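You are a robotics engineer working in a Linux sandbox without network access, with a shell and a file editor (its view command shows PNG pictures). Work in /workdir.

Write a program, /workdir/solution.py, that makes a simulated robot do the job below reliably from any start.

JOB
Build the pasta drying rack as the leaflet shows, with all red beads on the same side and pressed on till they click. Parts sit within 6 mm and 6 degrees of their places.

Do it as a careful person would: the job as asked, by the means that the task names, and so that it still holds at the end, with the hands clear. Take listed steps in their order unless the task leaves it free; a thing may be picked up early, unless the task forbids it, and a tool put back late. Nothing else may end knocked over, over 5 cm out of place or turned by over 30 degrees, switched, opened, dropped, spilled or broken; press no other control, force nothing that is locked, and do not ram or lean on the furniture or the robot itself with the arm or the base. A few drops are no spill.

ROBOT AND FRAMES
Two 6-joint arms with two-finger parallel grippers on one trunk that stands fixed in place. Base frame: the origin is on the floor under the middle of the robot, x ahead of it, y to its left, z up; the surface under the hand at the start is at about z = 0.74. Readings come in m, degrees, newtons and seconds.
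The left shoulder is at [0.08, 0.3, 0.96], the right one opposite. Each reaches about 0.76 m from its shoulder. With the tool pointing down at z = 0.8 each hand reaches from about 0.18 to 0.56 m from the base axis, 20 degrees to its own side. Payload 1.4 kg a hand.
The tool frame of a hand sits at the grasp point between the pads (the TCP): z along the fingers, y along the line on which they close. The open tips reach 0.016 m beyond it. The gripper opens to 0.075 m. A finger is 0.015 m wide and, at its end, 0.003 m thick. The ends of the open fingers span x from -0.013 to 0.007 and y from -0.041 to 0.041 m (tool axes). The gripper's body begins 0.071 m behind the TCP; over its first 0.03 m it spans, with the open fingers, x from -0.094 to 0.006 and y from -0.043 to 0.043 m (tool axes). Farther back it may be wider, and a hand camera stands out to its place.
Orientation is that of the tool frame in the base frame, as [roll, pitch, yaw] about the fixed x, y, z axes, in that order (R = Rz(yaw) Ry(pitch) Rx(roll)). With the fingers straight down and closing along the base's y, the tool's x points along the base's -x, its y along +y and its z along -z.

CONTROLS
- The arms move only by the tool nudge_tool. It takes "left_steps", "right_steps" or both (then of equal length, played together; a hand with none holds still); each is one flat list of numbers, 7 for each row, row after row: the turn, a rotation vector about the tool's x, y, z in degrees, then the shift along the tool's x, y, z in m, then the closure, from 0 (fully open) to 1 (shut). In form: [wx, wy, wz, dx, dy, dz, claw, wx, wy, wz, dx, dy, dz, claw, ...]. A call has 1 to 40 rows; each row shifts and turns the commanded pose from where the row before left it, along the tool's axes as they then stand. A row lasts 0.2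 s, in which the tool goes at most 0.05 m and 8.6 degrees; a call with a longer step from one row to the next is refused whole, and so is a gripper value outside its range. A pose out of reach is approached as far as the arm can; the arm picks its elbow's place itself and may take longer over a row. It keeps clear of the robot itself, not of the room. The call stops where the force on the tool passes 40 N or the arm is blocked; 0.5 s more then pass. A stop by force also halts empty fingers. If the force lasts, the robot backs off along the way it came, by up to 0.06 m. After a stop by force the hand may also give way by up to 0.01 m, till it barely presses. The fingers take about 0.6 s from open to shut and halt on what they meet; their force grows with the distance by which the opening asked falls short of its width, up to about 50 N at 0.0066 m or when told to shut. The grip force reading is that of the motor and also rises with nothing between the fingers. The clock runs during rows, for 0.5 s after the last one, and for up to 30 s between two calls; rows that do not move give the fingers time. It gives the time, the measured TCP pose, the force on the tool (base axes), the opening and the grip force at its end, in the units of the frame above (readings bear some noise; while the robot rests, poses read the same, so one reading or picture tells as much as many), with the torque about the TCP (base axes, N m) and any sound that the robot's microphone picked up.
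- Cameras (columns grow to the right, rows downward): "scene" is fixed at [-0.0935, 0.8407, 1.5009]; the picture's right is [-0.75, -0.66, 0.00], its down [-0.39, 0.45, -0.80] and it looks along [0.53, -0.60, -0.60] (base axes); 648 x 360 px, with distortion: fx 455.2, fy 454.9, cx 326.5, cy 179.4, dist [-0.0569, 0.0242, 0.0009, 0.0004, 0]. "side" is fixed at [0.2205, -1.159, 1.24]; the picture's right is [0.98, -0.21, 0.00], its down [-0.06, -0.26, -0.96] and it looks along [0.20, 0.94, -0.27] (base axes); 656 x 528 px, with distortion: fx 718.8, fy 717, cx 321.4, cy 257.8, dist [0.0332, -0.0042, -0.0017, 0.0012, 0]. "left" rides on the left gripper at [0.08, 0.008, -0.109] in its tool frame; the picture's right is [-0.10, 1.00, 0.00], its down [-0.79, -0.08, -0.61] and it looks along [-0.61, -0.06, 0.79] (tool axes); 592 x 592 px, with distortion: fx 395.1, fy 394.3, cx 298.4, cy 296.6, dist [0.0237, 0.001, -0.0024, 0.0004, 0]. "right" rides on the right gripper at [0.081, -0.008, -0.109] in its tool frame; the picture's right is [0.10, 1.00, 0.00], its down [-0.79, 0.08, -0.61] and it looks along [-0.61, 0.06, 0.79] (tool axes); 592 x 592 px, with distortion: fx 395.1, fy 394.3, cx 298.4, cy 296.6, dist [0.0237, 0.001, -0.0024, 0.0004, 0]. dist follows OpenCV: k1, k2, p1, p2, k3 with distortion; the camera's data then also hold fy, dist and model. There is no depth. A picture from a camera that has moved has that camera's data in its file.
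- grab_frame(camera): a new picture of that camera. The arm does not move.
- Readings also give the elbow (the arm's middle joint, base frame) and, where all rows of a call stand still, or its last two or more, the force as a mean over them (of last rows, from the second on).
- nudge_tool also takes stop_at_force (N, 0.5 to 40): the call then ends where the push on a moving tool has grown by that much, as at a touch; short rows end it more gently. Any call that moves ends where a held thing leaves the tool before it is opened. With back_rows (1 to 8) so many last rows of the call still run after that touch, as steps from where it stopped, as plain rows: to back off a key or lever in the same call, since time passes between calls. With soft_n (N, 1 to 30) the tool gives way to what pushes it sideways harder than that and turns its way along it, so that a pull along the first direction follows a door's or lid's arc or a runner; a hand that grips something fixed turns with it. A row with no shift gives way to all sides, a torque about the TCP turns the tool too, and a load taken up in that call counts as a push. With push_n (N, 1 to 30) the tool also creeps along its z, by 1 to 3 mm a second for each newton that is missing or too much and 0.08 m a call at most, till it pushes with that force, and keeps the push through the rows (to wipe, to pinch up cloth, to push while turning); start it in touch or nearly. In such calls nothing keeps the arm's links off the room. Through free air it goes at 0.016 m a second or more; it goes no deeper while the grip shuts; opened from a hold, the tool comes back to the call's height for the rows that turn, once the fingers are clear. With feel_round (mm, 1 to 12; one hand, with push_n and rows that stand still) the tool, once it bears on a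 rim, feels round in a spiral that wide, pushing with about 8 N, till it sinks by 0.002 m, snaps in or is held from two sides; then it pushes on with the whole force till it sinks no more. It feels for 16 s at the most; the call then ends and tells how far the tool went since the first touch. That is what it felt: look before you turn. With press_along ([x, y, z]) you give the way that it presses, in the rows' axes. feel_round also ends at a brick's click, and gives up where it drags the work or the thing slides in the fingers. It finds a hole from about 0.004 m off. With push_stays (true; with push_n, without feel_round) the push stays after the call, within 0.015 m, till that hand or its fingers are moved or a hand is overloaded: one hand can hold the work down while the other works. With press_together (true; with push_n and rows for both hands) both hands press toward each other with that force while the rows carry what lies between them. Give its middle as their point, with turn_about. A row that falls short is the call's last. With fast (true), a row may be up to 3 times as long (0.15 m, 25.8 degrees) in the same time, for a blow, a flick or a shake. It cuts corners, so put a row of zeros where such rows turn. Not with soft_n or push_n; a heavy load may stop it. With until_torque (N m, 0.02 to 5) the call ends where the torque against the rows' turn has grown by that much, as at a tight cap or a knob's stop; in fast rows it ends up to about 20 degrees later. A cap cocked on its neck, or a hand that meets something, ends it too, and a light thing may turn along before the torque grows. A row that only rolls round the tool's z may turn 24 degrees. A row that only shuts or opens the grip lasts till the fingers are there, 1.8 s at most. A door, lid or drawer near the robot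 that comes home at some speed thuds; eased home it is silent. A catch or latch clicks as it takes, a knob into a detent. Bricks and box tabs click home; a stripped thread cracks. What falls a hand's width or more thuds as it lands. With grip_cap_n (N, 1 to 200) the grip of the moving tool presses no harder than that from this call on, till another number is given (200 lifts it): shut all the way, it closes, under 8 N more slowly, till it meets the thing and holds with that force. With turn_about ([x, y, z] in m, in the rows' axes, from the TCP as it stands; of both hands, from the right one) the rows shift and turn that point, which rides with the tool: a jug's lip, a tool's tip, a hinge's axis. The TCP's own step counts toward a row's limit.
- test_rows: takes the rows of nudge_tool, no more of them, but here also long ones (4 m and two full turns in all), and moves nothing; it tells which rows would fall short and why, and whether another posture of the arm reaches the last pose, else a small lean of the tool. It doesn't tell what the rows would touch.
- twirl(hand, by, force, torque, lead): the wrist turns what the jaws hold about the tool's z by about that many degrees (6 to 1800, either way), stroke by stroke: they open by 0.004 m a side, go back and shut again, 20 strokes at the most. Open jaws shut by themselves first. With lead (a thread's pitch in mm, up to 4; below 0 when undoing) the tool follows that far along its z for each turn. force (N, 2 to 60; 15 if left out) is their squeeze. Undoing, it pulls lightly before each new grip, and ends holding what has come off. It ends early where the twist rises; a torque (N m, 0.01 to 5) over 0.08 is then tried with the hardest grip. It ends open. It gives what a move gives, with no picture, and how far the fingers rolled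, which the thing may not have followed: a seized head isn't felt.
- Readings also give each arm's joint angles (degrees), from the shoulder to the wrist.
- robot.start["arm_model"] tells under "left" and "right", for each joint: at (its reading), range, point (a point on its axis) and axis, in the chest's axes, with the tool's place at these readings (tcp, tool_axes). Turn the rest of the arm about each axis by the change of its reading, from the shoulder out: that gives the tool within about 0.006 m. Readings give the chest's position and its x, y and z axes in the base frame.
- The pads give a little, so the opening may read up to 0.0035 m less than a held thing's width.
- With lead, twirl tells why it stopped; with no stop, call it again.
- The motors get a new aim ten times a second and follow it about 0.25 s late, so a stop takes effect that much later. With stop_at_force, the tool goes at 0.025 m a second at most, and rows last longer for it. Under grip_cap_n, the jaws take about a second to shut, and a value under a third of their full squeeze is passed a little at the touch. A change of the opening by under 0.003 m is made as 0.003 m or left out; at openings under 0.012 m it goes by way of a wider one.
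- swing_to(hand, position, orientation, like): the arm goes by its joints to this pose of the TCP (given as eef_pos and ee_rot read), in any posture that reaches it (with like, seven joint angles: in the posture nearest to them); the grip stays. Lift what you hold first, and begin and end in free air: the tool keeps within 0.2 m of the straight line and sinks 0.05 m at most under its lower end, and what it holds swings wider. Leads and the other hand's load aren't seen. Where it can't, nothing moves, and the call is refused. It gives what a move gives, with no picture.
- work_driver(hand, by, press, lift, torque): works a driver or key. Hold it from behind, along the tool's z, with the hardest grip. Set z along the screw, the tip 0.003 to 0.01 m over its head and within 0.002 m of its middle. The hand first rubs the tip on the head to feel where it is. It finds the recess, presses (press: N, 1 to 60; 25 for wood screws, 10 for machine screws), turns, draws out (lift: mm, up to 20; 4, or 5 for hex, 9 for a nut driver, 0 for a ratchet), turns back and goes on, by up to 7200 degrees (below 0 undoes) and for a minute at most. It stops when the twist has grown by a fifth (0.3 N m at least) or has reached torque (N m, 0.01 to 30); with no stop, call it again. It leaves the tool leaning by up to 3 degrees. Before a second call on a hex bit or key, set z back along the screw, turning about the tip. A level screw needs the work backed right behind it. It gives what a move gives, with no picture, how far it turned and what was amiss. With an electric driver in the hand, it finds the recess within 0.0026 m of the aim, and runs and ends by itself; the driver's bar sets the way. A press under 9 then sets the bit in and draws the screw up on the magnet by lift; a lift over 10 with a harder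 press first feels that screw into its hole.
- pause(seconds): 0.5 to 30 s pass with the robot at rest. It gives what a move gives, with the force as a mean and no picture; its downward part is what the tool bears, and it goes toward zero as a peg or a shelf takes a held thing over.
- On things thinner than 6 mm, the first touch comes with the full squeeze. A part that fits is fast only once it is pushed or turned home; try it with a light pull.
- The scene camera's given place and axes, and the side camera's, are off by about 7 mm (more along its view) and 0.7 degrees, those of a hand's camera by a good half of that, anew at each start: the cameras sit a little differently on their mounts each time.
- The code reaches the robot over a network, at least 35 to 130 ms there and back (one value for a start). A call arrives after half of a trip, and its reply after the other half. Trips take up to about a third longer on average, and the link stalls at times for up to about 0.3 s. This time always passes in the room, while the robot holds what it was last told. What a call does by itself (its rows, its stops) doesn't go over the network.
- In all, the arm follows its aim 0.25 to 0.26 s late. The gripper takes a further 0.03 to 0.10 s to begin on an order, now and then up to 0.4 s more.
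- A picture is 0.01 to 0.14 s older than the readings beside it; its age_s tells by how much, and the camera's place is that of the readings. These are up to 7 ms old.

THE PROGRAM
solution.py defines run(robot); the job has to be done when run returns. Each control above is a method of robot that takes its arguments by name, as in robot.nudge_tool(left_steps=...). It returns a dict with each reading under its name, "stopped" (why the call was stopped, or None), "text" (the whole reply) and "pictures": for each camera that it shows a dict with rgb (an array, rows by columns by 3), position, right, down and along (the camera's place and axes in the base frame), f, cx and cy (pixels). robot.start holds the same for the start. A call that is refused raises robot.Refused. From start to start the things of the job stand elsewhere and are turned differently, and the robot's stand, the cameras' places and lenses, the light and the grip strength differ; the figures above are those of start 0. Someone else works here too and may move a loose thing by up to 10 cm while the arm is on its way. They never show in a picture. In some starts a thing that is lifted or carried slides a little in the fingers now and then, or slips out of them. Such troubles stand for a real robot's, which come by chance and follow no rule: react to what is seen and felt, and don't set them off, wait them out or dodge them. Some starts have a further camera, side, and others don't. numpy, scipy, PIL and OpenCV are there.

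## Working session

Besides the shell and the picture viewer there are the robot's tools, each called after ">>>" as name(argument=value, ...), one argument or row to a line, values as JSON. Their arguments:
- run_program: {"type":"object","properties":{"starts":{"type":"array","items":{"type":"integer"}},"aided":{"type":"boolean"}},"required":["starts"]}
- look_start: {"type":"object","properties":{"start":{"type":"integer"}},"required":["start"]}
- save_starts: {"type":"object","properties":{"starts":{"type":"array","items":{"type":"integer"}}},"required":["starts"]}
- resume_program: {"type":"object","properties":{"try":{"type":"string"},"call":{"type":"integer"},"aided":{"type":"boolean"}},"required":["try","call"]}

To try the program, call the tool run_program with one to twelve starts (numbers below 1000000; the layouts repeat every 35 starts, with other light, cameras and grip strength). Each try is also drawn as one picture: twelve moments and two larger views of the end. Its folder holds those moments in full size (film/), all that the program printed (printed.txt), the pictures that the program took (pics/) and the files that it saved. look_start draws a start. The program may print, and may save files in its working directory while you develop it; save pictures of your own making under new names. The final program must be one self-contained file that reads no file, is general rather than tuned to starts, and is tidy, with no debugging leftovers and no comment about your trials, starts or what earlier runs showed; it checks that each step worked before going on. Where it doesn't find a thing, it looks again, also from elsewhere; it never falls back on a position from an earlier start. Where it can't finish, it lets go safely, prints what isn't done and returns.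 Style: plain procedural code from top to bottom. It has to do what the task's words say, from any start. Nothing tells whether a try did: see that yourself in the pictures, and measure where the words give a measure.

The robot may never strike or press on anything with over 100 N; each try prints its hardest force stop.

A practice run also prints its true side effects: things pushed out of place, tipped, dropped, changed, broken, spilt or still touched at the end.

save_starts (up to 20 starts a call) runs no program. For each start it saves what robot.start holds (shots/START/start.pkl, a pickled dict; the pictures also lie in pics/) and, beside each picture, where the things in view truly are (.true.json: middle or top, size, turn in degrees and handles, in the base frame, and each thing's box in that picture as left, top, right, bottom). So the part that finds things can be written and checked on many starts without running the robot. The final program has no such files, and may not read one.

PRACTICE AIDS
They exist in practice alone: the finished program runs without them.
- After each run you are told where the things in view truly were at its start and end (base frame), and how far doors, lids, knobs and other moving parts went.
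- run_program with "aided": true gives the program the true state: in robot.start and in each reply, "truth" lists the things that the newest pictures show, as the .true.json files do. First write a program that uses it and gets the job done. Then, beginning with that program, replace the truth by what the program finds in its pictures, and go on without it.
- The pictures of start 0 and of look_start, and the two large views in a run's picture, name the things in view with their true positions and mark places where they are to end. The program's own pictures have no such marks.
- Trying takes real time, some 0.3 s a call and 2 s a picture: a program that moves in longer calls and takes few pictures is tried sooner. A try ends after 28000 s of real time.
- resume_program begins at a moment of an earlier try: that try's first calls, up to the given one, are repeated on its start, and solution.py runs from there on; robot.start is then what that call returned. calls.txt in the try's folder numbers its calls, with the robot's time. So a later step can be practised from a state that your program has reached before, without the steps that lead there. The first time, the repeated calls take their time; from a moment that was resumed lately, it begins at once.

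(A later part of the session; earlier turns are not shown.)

```bash
cd /workdir && cat src/e_room.py src/f_vision.py src/g_motion.py
```

```text
# ---------------------------------------------------------------- keeping clear of things

ROOM = [block(500, 0, 1500, 1500, 0, 740), block(0, 0, 160, 440, 835, 900), block(-50, 0, 50, 50, 900, 1700)]


def hand_balls(width):
    """Balls (x, y, z, radius) that fill the gripper and its camera, in the tool's frame."""
    balls = [(x, side * (width / 2 / MM + y), z, 1) for z, least, thick in FINGER for side in (-1, 1)
             for x in np.linspace(least, 6, min((6 - least) // 7 + 1, 6)) for y in ((1, thick - 1) if z <= 0 else (1.5,))]
    balls += [(x, y, z, 12) for x in np.linspace(-84, -4, 5) for y in np.linspace(-33, 33, 4) for z in (-79, -95)]
    balls += [(-44, 0, z, 33) for z in range(-110, -210, -20)]
    balls += [(x, 0, -125, 9) for x in range(0, 80, 15)] + [(88, 0, -120, 23)]
    return np.array(balls) * MM


def moved_balls(T, balls):
    return np.c_[apply(T, balls[:, :3]), balls[:, 3]]


def shape_balls(shape):
    balls = []
    for part in solids(shape):
        radius = part['half'].min()
        axes = [np.linspace(radius - half, half - radius, int((half - radius) / 0.008 + 1.7)) for half in part['half']]
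        balls += [np.r_[part['middle'] + point, radius] for point in itertools.product(*axes)]
    return np.array(balls)


def tool_balls(hand, width=None):
    """Balls of the gripper and of what it holds."""
    balls = [hand_balls(arms[hand]['width'] if width is None else width)]
    for name in things():
        if carrier(name) == hand:
            balls.append(moved_balls(inverse(where(hand)) @ where(name), shape_balls(frames[name]['shape'])))
    return np.vstack(balls)


def link_balls(chain):
    shoulder, elbow, wrist = chain[1:4, :3, 3]
    balls = [np.r_[apply(chain[3], [0.074, 0, 0.065]), 0.04], np.r_[wrist, 0.042]]
    balls += [np.r_[elbow + (wrist - elbow) * share, 0.045] for share in np.linspace(0, 0.85, 7)]
    return np.array(balls + [np.r_[shoulder + (elbow - shoulder) * share, 0.05] for share in (0.5, 0.75)])


def arm_balls(hand, q, tool):
    chain = links(hand, q)
    return np.vstack([moved_balls(chain[6], tool), link_balls(chain)])


def obstacles(hand, ignore=(), other=True):
    """Blocks of all that the hand must not touch, and the balls of the other arm."""
    placed = [(np.eye(4), part) for part in ROOM]
    for name in things():
        if carrier(name) != hand and name not in ignore:
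            placed += [(where(name), part) for part in solids(frames[name]['shape'])]
    second = OTHER[hand]
    return {'into': np.array([inverse(T @ shift(*part['middle'])) for T, part in placed]),
            'half': np.array([part['half'] for _, part in placed]),
            'round': np.array([part['round'] for _, part in placed]),
            'arm': arm_balls(second, true_joints(second), hand_balls(arms[second]['width']))[::-2] if other else None}


def gaps(balls, around):
    """How far each ball is from the blocks."""
    local = balls[:, :3] @ around['into'][:, :3, :3].transpose(0, 2, 1) + around['into'][:, None, :3, 3]
    local[around['round'], :, 1] = length(local[around['round'], :, 1:])
    local[around['round'], :, 2] = 0
    outside = abs(local) - around['half'][:, None]
    return (length(outside.clip(0)) + outside.max(2).clip(None, 0)).min(0) - balls[:, 3]


def between_arms(mine, theirs):
    return (length(mine[::-2, None, :3] - theirs[:, :3]) - mine[::-2, 3:] - theirs[:, 3]).min() - 0.02


def clearance(balls, around):
    gap = gaps(balls, around).min()
    return gap if around['arm'] is None else min(gap, between_arms(balls, around['arm']))


# ---------------------------------------------------------------- fitting shapes to pictures

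JITTER = spread(0.3, 0.07)      # errors that all things in one picture share, as a shift of the camera


def take_picture(camera, reply=None):
    rgb = (reply or state['robot'].grab_frame(camera=camera))['pictures'][camera]['rgb']
    return {'camera': camera + ' camera', 'lens': state['lenses'][camera], 'rgb': rgb, 'posture': posture(),
            'tones': np.sqrt(rgb.astype(np.float32) + 10) * 10}


def hues(picture):
    """The picture without its light and shade, for the shiny tray."""
    logs = np.log(picture['rgb'].astype(np.float32) + 10)
    return dict({key: picture[key] for key in ('camera', 'lens', 'rgb', 'posture')},
                tones=cv2.GaussianBlur(logs - logs.mean(2, keepdims=True), (0, 0), 0.8) * 150)


def project(lens, points):
    depth = np.maximum(points[..., 2], 1e-3)
    x, y = (points[..., 0] / depth).clip(-1.5, 1.5), (points[..., 1] / depth).clip(-1.5, 1.5)
    k1, k2, p1, p2, k3 = lens['dist']
    r = x * x + y * y
    gain = 1 + r * (k1 + r * (k2 + r * k3))
    return np.stack([lens['f'] * (x * gain + 2 * p1 * x * y + p2 * (r + 2 * x * x)) + lens['cx'],
                     lens['fy'] * (y * gain + p1 * (r + 2 * y * y) + 2 * p2 * x * y) + lens['cy']], -1)


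def in_picture(lens, pixels):
    return ((pixels > 4) & (pixels < np.array(lens['size']) - 5)).all(-1)


def hand_screens(T, width):
    fingers = [(T @ shift(0, side * width / 2, 0), part) for side in (-1, 1) for part in FINGERS[side]]
    return fingers + [(T, part) for part in HAND_BODY]


def robot_screens(hands=HANDS):
    """The parts of the robot that can hide things: solids with their poses, and balls."""
    placed = [entry for hand in hands for entry in hand_screens(where(hand), arms[hand]['width'])]
    placed += [(np.eye(4), part) for part in ROOM[1:]]
    balls = [link_balls(links(hand, true_joints(hand))) for hand in hands]
    return placed, np.vstack([np.zeros((0, 4))] + balls)


def screens_of(names):
    return [(where(name), part) for name in names for part in solids(frames[name]['shape'])]


def behind_balls(points, eye, balls):
    rays, centres = points - eye, balls[:, :3] - eye
    share = (rays @ centres.T / (rays * rays).sum(1)[:, None]).clip(0, 1)
    return length(share[..., None] * rays[:, None] - centres) < balls[:, 3]


def hidden(points, eye, placed, balls=np.zeros((0, 4))):
    out = behind_balls(points, eye, balls).any(1)
    if not placed:
        return out
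    bounds = np.array([np.r_[apply(T, part['middle']), length(part['half'])] for T, part in placed])
    for (T, part), near in zip(placed, behind_balls(points, eye, bounds).T):
        near &= ~out
        if near.any():
            normals = part['planes'][:, :3] @ T[:3, :3].T
            height = (points[near] - T[:3, 3]) @ normals.T + part['planes'][:, 3] + 3e-4
            rise = (eye - points[near]) @ normals.T
            share = -height / np.where(abs(rise) < 1e-9, 1e-9, rise)
            out[near] = np.where(rise < 0, share, 0).max(1).clip(0) < np.where(rise >= 0, share, 1).min(1).clip(None, 1)
    return out


def edge_points(shape, T, lens, gap=4):
    """Points on the outline and creases of a shape at T in the camera, and the edges' directions there."""
    edges, eye = np.vstack([part['edges'] for part in shape]), inverse(T)[:3, 3]
    first, second = (((eye - edges[:, :3]) * edges[:, i:i + 3]).sum(1) > 0 for i in (6, 9))
    edges = edges[(first != second) | (first & (edges[:, 12] > 0))]
    if not len(edges):
        return np.zeros((0, 3)), np.zeros((0, 3))
    along, ray = edges[:, 3:6] - edges[:, :3], (edges[:, :3] + edges[:, 3:6]) / 2 - eye
    ends = np.cumsum(np.r_[0, length(np.cross(along, ray)) / (ray * ray).sum(1) * lens['f']])
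    marks = np.interp(np.arange(0.1, ends[-1], max(gap, ends[-1] / 700)), ends, np.arange(len(ends)))
    index = marks.astype(int)
    return edges[index, :3] + (marks - index)[:, None] * along[index], unit(along[index])


def edge_pixels(lens, T, points, directions):
    """Pixels of edge points, the edges' normals there, and how the pixels move with the thing's twist."""
    pixels = project(lens, apply(T, points))
    slopes = np.stack([(project(lens, apply(T, points + step * 1e-5)) - pixels) / 1e-5 for step in np.eye(3)], -1)
    tangents = unit(np.einsum('nak,nk->na', slopes, directions))
    return pixels, tangents[:, ::-1] * [-1, 1], np.concatenate([slopes, np.cross(points[:, None], slopes)], 2)


def visible_edges(picture, poses, rest, balls):
    """For things at poses in the camera: their edge points that nothing hides."""
    camera, out = where(picture['camera']), {}
    placed = rest + [(camera @ T, part) for name, T in poses.items() for part in solids(frames[name]['shape'])]
    for name, T in poses.items():
        points, directions = edge_points(frames[name]['shape'], T, picture['lens'])
        seen = in_picture(picture['lens'], project(picture['lens'], apply(T, points)))
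        seen[seen] = ~hidden(apply(camera @ T, points[seen]), camera[:3, 3], placed, balls)
        if seen.sum() >= 8:
            out[name] = points[seen], directions[seen]
    return out


def nearest_edges(picture, pixels, normals, reach):
    """How far along each normal the likeliest edge lies, and how strong it is."""
    if 'sharp' not in picture:
        picture['sharp'] = cv2.GaussianBlur(picture['tones'], (0, 0), 0.7)
    steps, profile = np.arange(-reach - 1, reach + 1.01, 0.5), 0
    for aside in (-1.5, 0, 1.5):
        at = ((pixels + aside * normals[:, ::-1] * [-1, 1])[:, None] + steps[:, None] * normals[:, None]).astype(np.float32)
        profile = profile + cv2.remap(picture['sharp'], at, None, cv2.INTER_LINEAR, borderMode=cv2.BORDER_REPLICATE) / 3
    slope = length(profile[:, 2:] - profile[:, :-2])
    before, here, after, steps = slope[:, :-2], slope[:, 1:-1], slope[:, 2:], steps[2:-2]
    score = np.where((here >= before) & (here > after) & (here > 2), np.sqrt(here) * np.exp(-(steps / reach) ** 2), 0)
    best = np.arange(len(pixels)), score.argmax(1)
    a, b, c = before[best], here[best], after[best]
    return steps[best[1]] + 0.25 * (a - c) / np.minimum(a - 2 * b + c, -1e-6), np.where(score[best] > 0, b, 0)


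def edge_maps(picture, blur):
    """At half size, for eight directions of the normal: how much of an edge there is near each pixel."""
    if blur not in picture:
        if blur == 0:
            soft = cv2.GaussianBlur(picture['tones'], (0, 0), 1.2)
            x, y = (cv2.Sobel(soft, cv2.CV_32F, i, 1 - i, scale=0.125) for i in (1, 0))
            xx, xy, yy = (cv2.resize(cv2.transform(v, np.ones((1, 3))), None, fx=0.5, fy=0.5, interpolation=cv2.INTER_AREA)
                          for v in (x * x, x * y, y * y))
            across = [np.sqrt(abs(xx * math.cos(a) ** 2 + xy * math.sin(2 * a) + yy * math.sin(a) ** 2))
                      for a in np.arange(8) * math.pi / 8]
            picture[0] = np.array([across[i] - across[i - 4] - 0.3 for i in range(8)]).clip(0, 3) / 3
        else:
            picture[blur] = np.array([cv2.GaussianBlur(layer, (0, 0), blur / 2) for layer in edge_maps(picture, 0)])
    return picture[blur]


def rough_fit(picture, pixels, normals, slopes, within):
    """Searches the unknowns (each of deviation 1) for the place where most edges agree, coarse to fine."""
    telling = length(np.einsum('na,nam->nm', normals, slopes)).clip(0.3, 10)
    keep = state['random'].choice(len(pixels), 260, p=telling / telling.sum())
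    pixels, normals, slopes = pixels[keep], normals[keep], slopes[keep]
    sizes, axes = np.linalg.eigh(np.einsum('nam,nak->mk', slopes, slopes) / len(pixels))
    sizes, slopes = np.sqrt(sizes.clip(1e-6)), (slopes @ axes).astype(np.float32)
    layer = np.round(np.arctan2(normals[:, 1], normals[:, 0]) * 8 / math.pi).astype(int) % 8
    best, searched = np.zeros((1, len(sizes))), np.zeros(len(sizes), bool)
    for blur in (6, 3, 3, 1.5, 1.5):
        if blur < min(sizes.max(), within):
            wanted = sizes > blur / 2
            reach = np.where(searched, np.minimum(1, blur * 1.2 / sizes), np.minimum(1.3, within / sizes)) * wanted
            tries = np.repeat(best, (1500 if searched.any() else 4000) // len(best), 0)
            tries = np.vstack([best, tries + state['random'].normal(size=tries.shape) * reach]).astype(np.float32)
            maps = edge_maps(picture, blur)
            x, y = (((pixels[:, i] + 0.5 + tries @ slopes[:, i].T) / 2).astype(int).clip(0, maps.shape[2 - i] - 1) for i in (0, 1))
            score = maps[layer, y, x].mean(1) * (1 - 0.006 * (tries ** 2).sum(1))
            best, searched = tries[np.argsort(-score)[:20]], searched | wanted
    return axes @ best[0]


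def fit(picture, names, within=100):
    """Fits things to a picture within what the belief allows. Tells the share of each one's edges that
    are found, and gives the step of the unknowns and the loss of covariance that the fit stands for."""
    names = [name for name in names if not frames[name]['lost']]
    if not names:
        return {}, None, None
    links_to = [relative(name, picture['camera']) for name in names]
    H = np.vstack([J for _, J in links_to])
    jitter = np.vstack([adjoint(inverse(T)) for T, _ in links_to]) * JITTER
    sizes, axes = np.linalg.eigh(H @ state['cov'] @ H.T + jitter @ jitter.T)
    sizes = np.sqrt(sizes.clip(1e-12))
    moves = dict(zip(names, (axes * sizes).reshape(len(names), 6, -1)))
    robot, balls = robot_screens()
    rest = robot + screens_of(name for name in things() if name not in names)
    found = np.zeros(len(sizes))
    for reach in (0, 5, 3, 2, 1.5, 1.5):
        poses = {name: T @ from_twist(moves[name] @ found) for name, (T, _) in zip(names, links_to)}
        if reach in (0, 5, 2):
            edges = visible_edges(picture, poses, rest, balls)
        if not edges:
            return {}, None, None
        parts = [edge_pixels(picture['lens'], poses[name], *edges[name]) for name in edges]
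        pixels, normals = (np.vstack([part[i] for part in parts]) for i in (0, 1))
        slopes = np.vstack([part[2] @ moves[name] for part, name in zip(parts, edges)])
        owner = np.repeat(np.arange(len(parts)), [len(part[0]) for part in parts])
        if reach == 0:
            found = rough_fit(picture, pixels, normals, slopes, within)
            continue
        offset, strength = nearest_edges(picture, pixels, normals, reach)
        slopes, step = np.einsum('na,nam->nm', normals, slopes), np.zeros(len(found))
        trust = (np.minimum(strength, 8) / 8) ** 2 / (0.6 ** 2 * np.maximum(1, np.bincount(owner) / 20))[owner]
        for width in (reach / 2, reach / 3, reach / 4, reach / 4):
            weight = trust / (1 + ((offset - slopes @ step) / width) ** 2)
            information = slopes.T @ (slopes * weight[:, None]) + np.eye(len(found))
            step = np.linalg.solve(information, slopes.T @ (weight * offset) - found)
        found = found + step
    agrees = (abs(offset - slopes @ step) < 0.7) & (strength > 0)
    shares = {name: (agrees[owner == i].mean(), (owner == i).sum()) for i, name in enumerate(edges)}
    gain = state['cov'] @ H.T @ (axes / sizes)
    return shares, gain @ found, gain @ (np.eye(len(found)) - np.linalg.inv(information)) @ gain.T


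def overall(shares):
    return sum(share * count for share, count in shares.values()) / (sum(count for _, count in shares.values()) + 5)


def observe(picture, names, least=0.5, within=100):
    """Takes what a picture shows of these things into the belief. Gives the shares of the first fit."""
    shares, step, loss = fit(picture, names, within)
    good = [name for name, (share, _) in shares.items() if share >= least]
    if overall(shares) < least - 0.1:
        return {name: (0, count) for name, (_, count) in shares.items()}
    if good and len(good) < len(shares):
        shares.update(observe(picture, good, least, within))
    elif good:
        correct(step)
        state['cov'] = state['cov'] - loss
    return shares


# ---------------------------------------------------------------- moving against the joints' friction

KICK = np.array([2.4, 2.0, 1.7, 1.35, 1.5, 1.45])           # pulse that just moves a joint, in lags
KICK_GAIN = np.array([0.25, 0.55, 0.42, 0.35, 0.33, 0.36])  # step for each degree of pulse beyond that
KICK_NOISE = np.array([0.12, 0.3, 0.15, 0.1, 0.07, 0.05])
LARGEST_KICK = 0.7


def friction(hand, q):
    """The command that leaves the joints free of strain at q, and by how much they trail a moving one."""
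    own, load = torques(hand, q)
    lag = np.array([0.33, 0.33, 0.3, 0.75, 0.8, 0.7]) + np.array([0.108] * 3 + [0.2] * 3) * abs(own + load)
    return q - load / STIFFNESS - [0, 0.12, 0.12, 0, 0, 0] + arms[hand]['trim'], lag


def send(commands, fast=False):
    """Plays lists of commanded joint angles, one list for each hand that is to move."""
    swept = {hand: arms[hand].pop('swept', 0) for hand in commands}
    for first in range(0, max(map(len, commands.values())), 40):
        steps = {}
        for hand, path in commands.items():
            arm, rows = arms[hand], []
            arm['swept'] = swept[hand]
            for q in path[first:first + 40]:
                step = twist_of(inverse(arm['command']) @ tool_at(hand, q, True))
                step /= max(1, max(length(step[:3]) / 0.049, length(step[3:]) / 0.148) / (3 if fast else 1))
                turn, move = (step[3:] / DEG).round(2), step[:3].round(4)
                arm['command'] = arm['command'] @ from_twist(np.r_[move, turn * DEG])
                rows += turn.tolist() + move.tolist() + [float(arm['closure'])]
            steps[hand + '_steps'] = rows
        take_readings(state['robot'].nudge_tool(fast=fast, **steps))
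        state['heard'] += ''.join(line for line in state['reply']['text'].splitlines() if line.startswith('heard'))
        if state['reply']['stopped']:
            reason = state['reply']['stopped']
            for hand in commands:
                reset_command(hand)
            raise Failed('the arm was stopped: ' + reason)


def reset_command(hand):
    """Sets the commanded pose to the present one."""
    reply = state['reply']
    arms[hand]['command'] = read_pose(reply, hand)
    try:
        take_readings(state['robot'].swing_to(hand=hand, position=list(reply[hand + '_eef_pos']),
                                              orientation=list(reply[hand + '_ee_rot'])))
    except state['robot'].Refused:
        pass


def leading(hand, path):
    """The commands for a list of true joint angles, each ahead by the joint's lag and backlash."""
    arm, commands, last, lead = arms[hand], [], true_joints(hand), np.zeros(6)
    slack = arm['slack']
    for q in path:
        lead = np.clip(lead + (q - last) / 0.1, -1, 1)
        slack = np.clip(slack - BACKLASH * (q - last) / 0.1, -BACKLASH, BACKLASH)
        rest, lag = friction(hand, q - joint_errors(hand, q - joint_errors(hand, q)) + arm['slack'] - slack)
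        commands.append(rest + lead * lag)
        last = q
    arm['swept'] = np.ptp([true_joints(hand)] + path, axis=0) > 0.6
    return commands + commands[-1:] * 2


def glide(hand, path):
    send({hand: leading(hand, path)})


def in_steps(hand, corners, metres=0.035, degrees=5.0):
    """Joint angles along straight lines between the corners, in steps that begin and end gently."""
    path = []
    for a, b in zip(corners, corners[1:]):
        reach = abs(b - a) @ [0.5, 0.45, 0.35, 0.2, 0.15, 0.05] * DEG
        count = int(max(reach / metres, length(b - a) / degrees)) + 2
        even = np.arange(1, count + 1) / count
        path += [a + (b - a) * share for share in even - np.sin(2 * np.pi * even) / 20]
    return path


def straight(hand, start, goal, metres):
    """Joint angles along a straight line of the tool, and their least room to the limits."""
    step = twist_of(inverse(start) @ goal)
    count = int(max(length(step[:3]), length(step[3:]) * 0.25) / metres) + 1
    found = [joints_for(hand, start @ from_twist(step * (i + 1) / count)) for i in range(count)]
    return [q for q, _ in found], min(room for _, room in found)


def slide(hand, goal, metres=0.01):
    """Moves the tool on a straight line, by so much in each row."""
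    path, room = straight(hand, where(hand), goal, metres)
    if room < 0.5:
        raise NoWay('a place is out of reach')
    glide(hand, path)


def best_joint_steps(effect, miss):
    """The joint steps that leave the least miss, allowing for how unsure each joint's step is."""
    noise, best = length(effect.T), (np.inf, None)
    for used in itertools.product((False, True), repeat=6):
        used, steps = np.array(used), np.zeros(6)
        if used.any():
            part = effect[:, used]
            steps[used] = np.linalg.solve(part.T @ part + np.diag((0.05 * noise[used]) ** 2 + 0.05), part.T @ miss)
            unsure = np.hypot(KICK_NOISE, np.minimum(0.3 * abs(steps), 0.15)) * noise * used
            rest = abs(effect @ steps - miss)
            cost = np.sum(rest ** 2 + 100 * (rest - 0.7).clip(0) ** 2) + np.sum(unsure ** 2)
            if cost < best[0]:
                best = cost, steps
    return best[1]


def kick(hand, steps):
    """Moves joints by small steps: a short pulse for the finest, a held command for the others."""
    arm = arms[hand]
    before = arm['q']
    rest, lag = friction(hand, before)
    pulsed = (steps != 0) & (abs(steps) < LARGEST_KICK)
    way = (steps > 0).astype(int), np.arange(6)
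    held = np.where(pulsed, rest, rest + steps + np.sign(steps) * lag)
    peak = np.where(pulsed, rest + np.sign(steps) * (KICK * lag + arm['extra'][way]) + steps / KICK_GAIN, held)
    send({hand: [held, peak, held]}, fast=True)
    short = (steps - (arm['q'] - before)) * (steps != 0)
    arm['trim'] = np.clip(arm['trim'] + short * np.where(pulsed, 0.1 / KICK_GAIN, 0.4), -lag, lag)
    arm['extra'][way] = np.clip(arm['extra'][way] + 0.25 * short * np.sign(steps) * pulsed / KICK_GAIN, -0.5 * lag, 0.8 * lag)


def settle(hand, goal, tolerance, point=np.eye(4), tries=12, blend=np.eye(6)):
    """Brings a frame fixed on the tool to a goal, within a tolerance on the blended miss in that frame's axes."""
    weights = blend / tolerance[:, None]
    for left in range(tries, -1, -1):
        chain = links(hand, true_joints(hand))
        back = inverse(chain[6] @ point)
        miss = weights @ twist_of(back @ goal)
        if abs(miss).max() < 1 or not left:
            return abs(miss).max() < 1
        kick(hand, best_joint_steps(weights @ adjoint(back) @ screws(chain) * DEG, miss))


def set_fingers(hand, width):
    """Opens or shuts the fingers to a width, with the arm at rest."""
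    arms[hand]['closure'] = float(np.clip(1 - width / 0.075, 0, 1))
    send({hand: [friction(hand, arms[hand]['q'])[0]] * 5})
```

```bash
cd /workdir && cat src/h_travel.py src/i_finding.py src/j_looking.py
```

```text
# ---------------------------------------------------------------- finding ways and viewpoints

LEVERS = np.array([0.55, 0.55, 0.45, 0.3, 0.25, 0.15]) * DEG
PARK = {'left': np.array([50, -25, 110, 70, 0, 0.0]), 'right': np.array([-50, -25, 110, 70, 0, 0.0])}


def find_way(hand, start, goal, room_at, margin):
    """Corners of a way in joint space that keeps a margin, less near its ends. None if there is none."""
    ends = [(q, room_at(q) - 0.002) for q in (start, goal)]

    def free_until(a, b):
        total, gone = length((b - a) * LEVERS) + 1e-9, 0.0
        while True:
            q = a + (b - a) * min(1, gone / total)
            spare = room_at(q) - min([margin] + [room + 0.2 * length((q - end) * LEVERS) for end, room in ends])
            if spare < 0 or gone >= total:
                return 1.0 if spare >= 0 else max(0, gone - 0.03) / total
            gone += max(0.008, spare * 0.8)

    random, trees, way = state['random'], [[[start]], [[goal]]], [start, goal]
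    for attempt in range(500 if free_until(start, goal) < 1 else 0):
        aim, size = start if random.random() < 0.5 else goal, random.choice([6, 15, 30])
        if random.random() < 0.5:
            aim = joints_for(hand, shift(*(random.normal(size=3) + [-0.5, 0, 0.3]) * size * 0.004) @ tool_at(hand, aim))[0]
        else:
            aim = aim + random.normal(size=6) * size
        aim, reached = aim.clip(LIMITS[0] + [50, 20, 20, 5, 5, 5], LIMITS[1] - [50, 20, 15, 5, 5, 5]), []
        for tree in trees[::1 if attempt % 2 else -1]:
            branch = min(tree, key=lambda nodes: length((nodes[-1] - aim) * LEVERS))
            share = free_until(branch[-1], aim)
            aim = branch[-1] + (aim - branch[-1]) * share
            tree.append(branch + [aim])
            reached.append(share)
        way = trees[0][-1] + trees[1][-1][-2::-1] if reached[1] == 1 else None
        if way:
            break
    for _ in range(40 if way and len(way) > 2 else 0):
        i, j = sorted(random.choice(len(way) - 1, 2, replace=False)) if len(way) > 2 else (0, 0)
        a, b = (way[k] + (way[k + 1] - way[k]) * random.choice([0, random.random(), 1]) for k in (i, j))
        if j > i and free_until(a, b) == 1:
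            way = way[:i + 1] + [a, b] + way[j + 1:]
            way = [q for k, q in enumerate(way) if k == 0 or length(q - way[k - 1]) > 0.01]
    return way


def travel(hand, goal, margin=0.03):
    """Takes the arm to these true joint angles through free air."""
    tool, around = tool_balls(hand), obstacles(hand)
    arms[hand]['trim'] = np.zeros(6)
    for room in (margin, margin * 0.6, margin * 0.3):
        way = find_way(hand, true_joints(hand), goal, lambda q: clearance(arm_balls(hand, q, tool), around), room)
        if way:
            return glide(hand, in_steps(hand, way))
    raise NoWay('there is no free way for the %s arm' % hand)


# ---------------------------------------------------------------- finding things by their colours
# A pattern is a list of groups of points (mm) that should have a colour, or should not. Its first
# point is the one that is put on pixels of that colour.

COLOURS = {'table': (0, 0, 0.05, 0.07), 'dark': (0.35, -0.22, 0.15, 0.15), 'light': (0.03, -0.19, 0.12, 0.1),
           'red': (0.8, 0.07, 0.27, 0.16), 'pale': (-0.08, 0.19, 0.1, 0.11)}   # against the table's, and deviations
LEAN = rot_y(29.5)


def grid(xs, ys, zs):
    return list(itertools.product(xs, ys, zs))


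def ring(half_x, half_y, z):
    return (grid(np.linspace(-0.8, 0.8, 5) * half_x, (-half_y, half_y), [z])
            + grid((-half_x, half_x), np.linspace(-0.8, 0.8, 4) * half_y, [z]))


BEAD_PLACES = (27, -27, 81, -81, 135, -135)
PATTERNS = {
    'foot': [('dark', True, [(0, 0, 18)] + ring(127, 67, 18)), ('dark', True, grid((-60, -20, 20, 60), (-35, 0, 35), [18])),
             ('dark', False, ring(155, 92, 12))],
    'cradle': [('light', True, grid((0, -55, 55), (20, -20, 60, -60, 100, -100), [23])),
               ('dark', True, grid((-80, -30, 30, 80), (-80, -40, 0, 40, 80), [16])),
               ('light', True, grid([-127], [y + side for y in HOLES for side in (-7, 7)], [27]) + grid([112], HOLES, [23])),
               ('dark', False, ring(115, 140, 10))],
    'holder': [('dark', True, grid((32, -32), [0], range(50, 200, 20))),
               ('dark', True, grid((32, -32), (-110, -80, -40, 40, 80, 110), [215])),
               ('light', True, ring(52, 50, 12) + grid((32, -32), (-20, 20), [24])), ('dark', False, ring(80, 80, 0))],
    'strip': [('red', True, grid(BEAD_PLACES, [0], [17])), ('red', False, grid(range(-162, 163, 54), (-10, 10), [10]))],
    'tray': [('pale', True, [(0, 0, 10)] + ring(66, 43, 10)), ('table', True, ring(95, 72, 10))],
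    'leaflet': [('pale', True, apply(LEAN, grid([0], (0, -200, -140, -70, 70, 140, 200), (8, 292))
                                     + grid([0], (-202, 202), (50, 100, 150, 200, 250)))),
                ('pale', False, apply(LEAN, grid([0], (-180, -90, 0, 90, 180), (-15, 315))
                                      + grid([0], (-225, 225), (150, 200, 250))))]}


def colour_maps(picture):
    """For each colour: how well each pixel agrees with it, or -1 where it is hidden."""
    logs = np.log(cv2.blur(picture['rgb'], (3, 3)).astype(np.float32) + 10)
    chroma, table = logs[..., ::2] - logs[..., 1:2], np.array([0.15, -0.23])
    some = chroma[::4, ::4].reshape(-1, 2)
    for width in (0.06, 0.04, 0.03, 0.02):
        weight = np.exp(-(length(some - table) / width) ** 2 / 2) + 1e-9
        table = np.clip(weight @ some / weight.sum(), [0.07, -0.33], [0.25, -0.15])
    lens, camera = picture['lens'], where(picture['camera'])
    x, y = np.meshgrid(*(np.arange(4, size, 8.0) for size in lens['size']))
    rays = np.stack([(x - lens['cx']) / lens['f'], (y - lens['cy']) / lens['fy'], 1 + 0 * x], -1).reshape(-1, 3) @ camera[:3, :3].T
    ends = camera[:3, 3] + rays * ((TABLE + 0.06 - camera[2, 3]) / np.minimum(rays[:, 2:], -0.2))
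    mask = hidden(ends, camera[:3, 3], *robot_screens()).reshape(x.shape)
    mask = cv2.resize(mask.astype(np.uint8), lens['size'], interpolation=cv2.INTER_NEAREST)
    mask[[0, -1]] = mask[:, [0, -1]] = 1
    return {name: np.where(mask, -1, np.exp(-length((chroma - table - colour[:2]) / colour[2:]) ** 4 / 4)).astype(np.float32)
            for name, colour in COLOURS.items()}


def best_match(picture, pattern):
    """The score and the pose on the table at which a pattern agrees best with a picture."""
    if 'colours' not in picture:
        picture['colours'] = colour_maps(picture)
    back, lens, random = inverse(where(picture['camera'])), picture['lens'], state['random']
    anchor = np.array(pattern[0][2][0]) * MM

    def values(tries, colour, points):
        cos, sin = np.cos(tries[:, 2:] * DEG), np.sin(tries[:, 2:] * DEG)
        x, y, z = (np.array(points) * MM - anchor).T
        places = np.stack([tries[:, :1] + cos * x - sin * y, tries[:, 1:2] + sin * x + cos * y, TABLE + anchor[2] + z + 0 * cos], -1)
        pixels = (project(lens, apply(back, places)) + 0.5).astype(int).clip(0, np.array(lens['size']) - 1)
        return picture['colours'][colour][pixels[..., 1], pixels[..., 0]]

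    def scores(tries, stride):
        out = 1
        for colour, wanted, points in pattern:
            value = values(tries, colour, points[::stride if len(points) > 8 else 1])
            out = out * np.where(value < 0, 0.3 if wanted else 0.7, value if wanted else 1 - value).mean(1)
        return out

    tries = np.array(grid(np.arange(0.05, 1.0, 0.005), np.arange(-0.8, 0.85, 0.005), [0]))
    tries = tries[values(tries, pattern[0][0], pattern[0][2][:1])[:, 0] > 0.5]
    known = hidden(tries + [0, 0, TABLE + anchor[2]], inverse(back)[:3, 3], screens_of(things()))
    tries = random.permutation(tries[~known])[:1200]
    if not len(tries):
        return 0, np.eye(4)
    tries = (tries[:, None] + np.arange(0, 360, 12)[:, None] * [0, 0, 1]).reshape(-1, 3)
    tries[:, 2] += random.uniform(-6, 6, len(tries))
    score = scores(tries, 3)
    for keep, step in ((150, 8), (60, 5), (30, 3), (10, 1.5)):
        tries = np.repeat(tries[np.argsort(-score)[:keep]], 2400 // keep, 0)
        tries[1:] += random.normal(size=(len(tries) - 1, 3)) * step * [MM, MM, 0.6]
        score = scores(tries, 1)
    return score.max(), on_table(*tries[score.argmax()]) @ shift(-anchor[0], -anchor[1], 0)


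RODS, BEADS = (['%s %d' % (kind, i) for i in range(6)] for kind in ('rod', 'bead'))
UPRIGHTS = ['upright 0', 'upright 1']


def put_on_table(name, T, mm, degrees, shape=None):
    put(name, None, on_table(*T[:2, 3], heading(T)), spread([mm, mm, 0.5], [0.05, 0.05, degrees]), shape)
    set_play(name, spread([3, 3, 0], [0, 0, 1.5]))


def put_found(kind, T):
    """Sets a thing on the table with all that lies in it."""
    shape = {'foot': FOOT, 'cradle': CRADLE, 'holder': HOLDER, 'strip': STRIP, 'tray': TRAY, 'leaflet': None}[kind]
    if kind == 'strip' and T[1, 0] > 0:
        T = T @ rot_z(180)      # the beads' bores face right
    put_on_table(kind if shape else 'stand', T, 60, 10, shape)
    if kind == 'cradle':
        for name, y in zip(RODS, HOLES):
            put(name, kind, shift(-127 * MM, y * MM, 23 * MM), spread([2, 0.6, 1], [0, 0.15, 0.25]), ROD)
    if kind == 'holder':
        for name, x in zip(UPRIGHTS, (-32, 32)):
            put(name, kind, shift(x * MM, 0, 12 * MM), spread([1, 1, 0.5], [2, 2, 2]), UPRIGHT)
    if kind == 'strip':
        for name, x in zip(BEADS, sorted(BEAD_PLACES)):
            put(name, kind, shift(x * MM, 0, 17 * MM), spread([2, 0.7, 0.4], [0, 0.5, 2]), BEAD)
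    if kind == 'leaflet':
        put(kind, 'stand', LEAN, spread(2, 1), LEAFLET)


def fitted():
    return [name for name in things() if name not in ('strip', 'tray')]


def in_view(picture, names):
    """How many edge points of these things a picture should show."""
    set_posture(picture['posture'])
    back, (robot, balls) = inverse(where(picture['camera'])), robot_screens()
    rest = robot + screens_of(name for name in things() if name not in names)
    return sum(len(points) for points, _ in visible_edges(picture, {name: back @ where(name) for name in names}, rest, balls).values())


def stands_free(name):
    """Whether a thing keeps out of the other things."""
    balls = moved_balls(where(name), shape_balls(frames[name]['shape'][:1]))
    return clearance(balls, obstacles('left', family(name), False)) > -0.008


def borne_out(name, first, pictures, within):
    """Fits a thing with all on it to one picture, then to those that show it best. Tells the share of edges found."""
    names, shares = [part for part in family(name) if part in things() and part != 'strip'], {}
    for i in range(5):
        picture = pictures[0] if i else first
        set_posture(picture['posture'])
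        seen = observe(hues(picture) if name == 'tray' else picture, names, 0.5, 100 if i else within)
        shares.update({(i, part): share for part, share in seen.items()})
        if overall(shares) < 0.45:
            break
        rest = [(in_view(other, names), other) for other in pictures if other is not picture]
        pictures = [other for count, other in sorted(rest, key=lambda entry: -entry[0]) if count > 40]
        if not pictures:
            break
    return overall(shares) * (1 if i else 0.85)


def best_guess(name, guesses, place, pictures, within):
    """Tries guesses (weight, picture, pose) of where a thing is, and keeps the best. Tells whether one held."""
    before, now = snapshot(), posture()
    best = 0.55, before
    for weight, first, T in guesses:
        if best[0] < 0.72:
            restore(before)
            place(T)
            merit = weight * borne_out(name, first, pictures, within)
            if merit > best[0] and stands_free(name):
                best = merit, snapshot()
    restore(best[1])
    set_posture(now)
    log('guess', name, round(best[0], 2), where(name)[:3, 3].round(3) if name in frames else '')
    return best[1] is not before


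def colour_guesses(pattern, pictures):
    before, matches = snapshot(), []
    for picture in pictures:
        set_posture(picture['posture'])
        matches.append(best_match(picture, pattern) + (picture,))
    restore(before)
    matches.sort(key=lambda match: -match[0])
    return [(min(1, score / 0.5) ** 0.3, picture, T) for score, T, picture in matches[:4] if score > 0.3]


def find(kind, pictures):
    """Looks for a thing by its colours, and tells whether its edges bear the find out."""
    return best_guess(kind, colour_guesses(PATTERNS[kind], pictures), lambda T: put_found(kind, T), pictures, 6)


def find_near(name, pictures):
    """Looks for a thing with all that is on it around the place where it was."""
    offsets = sorted((offset for offset in grid(*[np.linspace(-0.09, 0.09, 5)] * 2, [0]) if length(offset) < 0.12), key=length)
    guesses = [(1, picture, shift(*offset) @ where(name)) for offset in offsets for picture in pictures[-3:]]
    return best_guess(name, guesses, lambda T: put_on_table(name, T, 25, 8), pictures, 100)


# ---------------------------------------------------------------- looking

KINDS = ('foot', 'cradle', 'leaflet', 'holder', 'strip', 'tray')
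LOOKOUTS = {'right': [[7, -22, 103, 79, 17, 23], [-24, -5, 102, 43, 39, -85], [8, 1, 90, 69, 39, -96],
                      [-10, -25, 108, 72, 33, 5], [11, -1, 98, 69, 49, 67], [-15, -5, 100, 70, 15, -60]],
            'left': [[21, -25, 110, 77, -32, 31], [-24, -24, 103, 70, 8, -57], [-12, -18, 103, 73, 14, -55],
                     [22, -14, 102, 70, -13, 63], [29, -4, 111, 68, -57, -95], [24, -4, 90, 73, 2, 60]]}


def follow(picture, names, watched):
    """Takes in a picture. A watched thing that fits badly is sought farther off. Tells which ones are seen."""
    def share_of(name, shares):
        return overall({part: shares[part] for part in family(name) if part in shares})

    for name in watched:
        loosen(name, 0.05)
    before = snapshot()
    best = observe(picture, names), snapshot()
    loosened = []
    for name in watched:
        for times in (1, 4):
            old = share_of(name, best[0])
            if old < 0.66 and any(part in best[0] for part in family(name)):
                restore(before)
                for entry in loosened + [(name, times)]:
                    loosen(*entry)
                shares = observe(picture, names)
                if share_of(name, shares) > max(0.5, old + 0.13 + 0.02 * times):
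                    best, loosened = (shares, snapshot()), loosened + [(name, times)]
    restore(best[1])
    return [name for name in watched if share_of(name, best[0]) >= 0.45]


def look(camera, names):
    """Takes a picture of these things, with what they stand on and what stands there too. Tells which are seen."""
    picture, watched = take_picture(camera), list(dict.fromkeys(part for name in names for part in lineage(name)))
    seen = follow(picture, [name for name in fitted() if lineage(name)[0] in watched], [name for name in watched if name != 'tray'])
    return seen + follow(hues(picture), ['tray'], ['tray']) if 'tray' in watched else seen


def leave_start(hand):
    """Takes a hand out from among the things, the way that leaves it the most room."""
    start, around, balls = where(hand), obstacles(hand, other=False), hand_balls(0.075)

    def merit(goal):
        path, room = straight(hand, start, goal, 0.01)
        return np.mean([min(0.04, clearance(arm_balls(hand, q, balls), around)) for q in path]) - (room < 3)

    ways = unit(state['random'].normal(size=(150, 3)) + [-0.7, 0, 0.3])
    slide(hand, max((shift(*way * 0.07) @ start for way in sorted(ways, key=lambda way: way[0])), key=merit))


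def survey():
    """Finds all things from postures high above the table, and with them the errors of arms and cameras."""
    pictures = [take_picture(camera, state['robot'].start) for camera in state['lenses'] if camera not in HANDS]
    for hand, wanted in (('right', KINDS[:4]), ('left', KINDS), ('right', KINDS)):
        if hand == 'left':
            leave_start(hand)
        elif wanted == KINDS and all(kind in frames for kind in KINDS):
            break
        arms[hand]['closure'] = 1.0
        for count, q in enumerate(LOOKOUTS[hand], 1):
            travel(hand, np.array(q, float), 0.04)
            pictures.append(take_picture(hand))
            if hand == 'left':
                observe(pictures[-1], fitted())
            for kind in KINDS if count >= 3 else ():
                if kind not in frames:
                    find(kind, pictures)
            if count >= 3 and all(kind in frames for kind in wanted):
                break
        travel(hand, PARK[hand], 0.04)
    missing = [kind for kind in KINDS if kind not in frames]
    if missing:
        raise Failed('not found: ' + ', '.join(missing))


def view_rows(hand, q, names):
    """What a look from these joint angles would tell, as rows of measurements of deviation 1."""
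    now, lens = arms[hand]['q'], state['lenses'][hand]
    arms[hand]['q'] = q - joint_errors(hand, q)
    picture, (robot, balls) = {'camera': hand + ' camera', 'lens': lens}, robot_screens()
    links_to = {name: relative(name, hand + ' camera') for name in names}
    edges = visible_edges(picture, {name: T for name, (T, _) in links_to.items()},
                          robot + screens_of(name for name in things() if name not in names), balls)
    arms[hand]['q'] = now
    rows = [np.zeros((1, len(state['cov'])))]
    for name, (points, directions) in edges.items():
        _, normals, slopes = edge_pixels(lens, links_to[name][0], points, directions)
        slopes = np.einsum('na,nam->nm', normals, slopes) / (0.6 * max(1, len(points) / 20) ** 0.5)
        rows.append(np.linalg.qr(slopes, 'r') @ links_to[name][1])
    return np.vstack(rows)


def doubt_left(H, rows):
    shared = H @ state['cov'] @ rows.T
    return np.trace(H @ state['cov'] @ H.T - shared @ np.linalg.solve(rows @ state['cov'] @ rows.T + np.eye(len(rows)), shared.T))


def take_view(hand, name, other=None, point=np.eye(4), tolerance=spread(1, 1), keep_clear=()):
    """Takes a hand's camera to where it tells best how a frame on one thing lies, or lies to another thing.
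    The other hand must stay free to go through the poses in keep_clear."""
    random, second, names = state['random'], OTHER[hand], [name, other] if other else [name]
    target, around, tool = (where(name) @ point)[:3, 3], obstacles(hand), tool_balls(hand)
    around['arm'] = np.vstack([around['arm']] + [arm_balls(second, joints_for(second, T)[0], tool_balls(second))[::-2]
                                                 for T in keep_clear])
    views, now = [], true_joints(hand)
    for _ in range(4000):
        way = unit(random.normal(size=3) + unit(target - SHOULDER[hand][:3, 3]) + [0, 0, -0.5])
        side = unit(np.cross(way, random.normal(size=3)))
        eye = pose(np.c_[np.cross(side, way), side, way], target - way * random.uniform(0.15, 0.35))
        q, room = joints_for(hand, eye @ rot_y(17) @ rot_x(random.uniform(-15, 15)) @ shift(-0.08, 0, 0.109))
        if room > 5 and len(views) < 70 and clearance(arm_balls(hand, q, tool), around) > 0.035:
            views.append(q)
    views += [now] * int(clearance(arm_balls(hand, now, tool), around) > 0.025)
    saved = snapshot()
    loosen(name, 1)
    if other:
        loosen(frames[other]['parent'] or other, 1)
    for arm in arms.values():
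        passing = np.arange(6, 12) + arm['place'].start
        state['cov'][passing, passing] += PASSING ** 2
    H = adjoint(inverse(point)) @ relative(name, other)[1] / tolerance[:, None]
    known = view_rows(second, true_joints(second), names) / 2
    costs = [doubt_left(H, np.vstack([known, view_rows(hand, q, names)])) * (1 + length((q - now) * LEVERS)) for q in views]
    restore(saved)
    for index in np.argsort(costs)[:3]:
        try:
            return None if views[index] is now else travel(hand, views[index])
        except NoWay:
            pass
    raise Failed('the %s camera has no view of the %s' % (hand, name))
```

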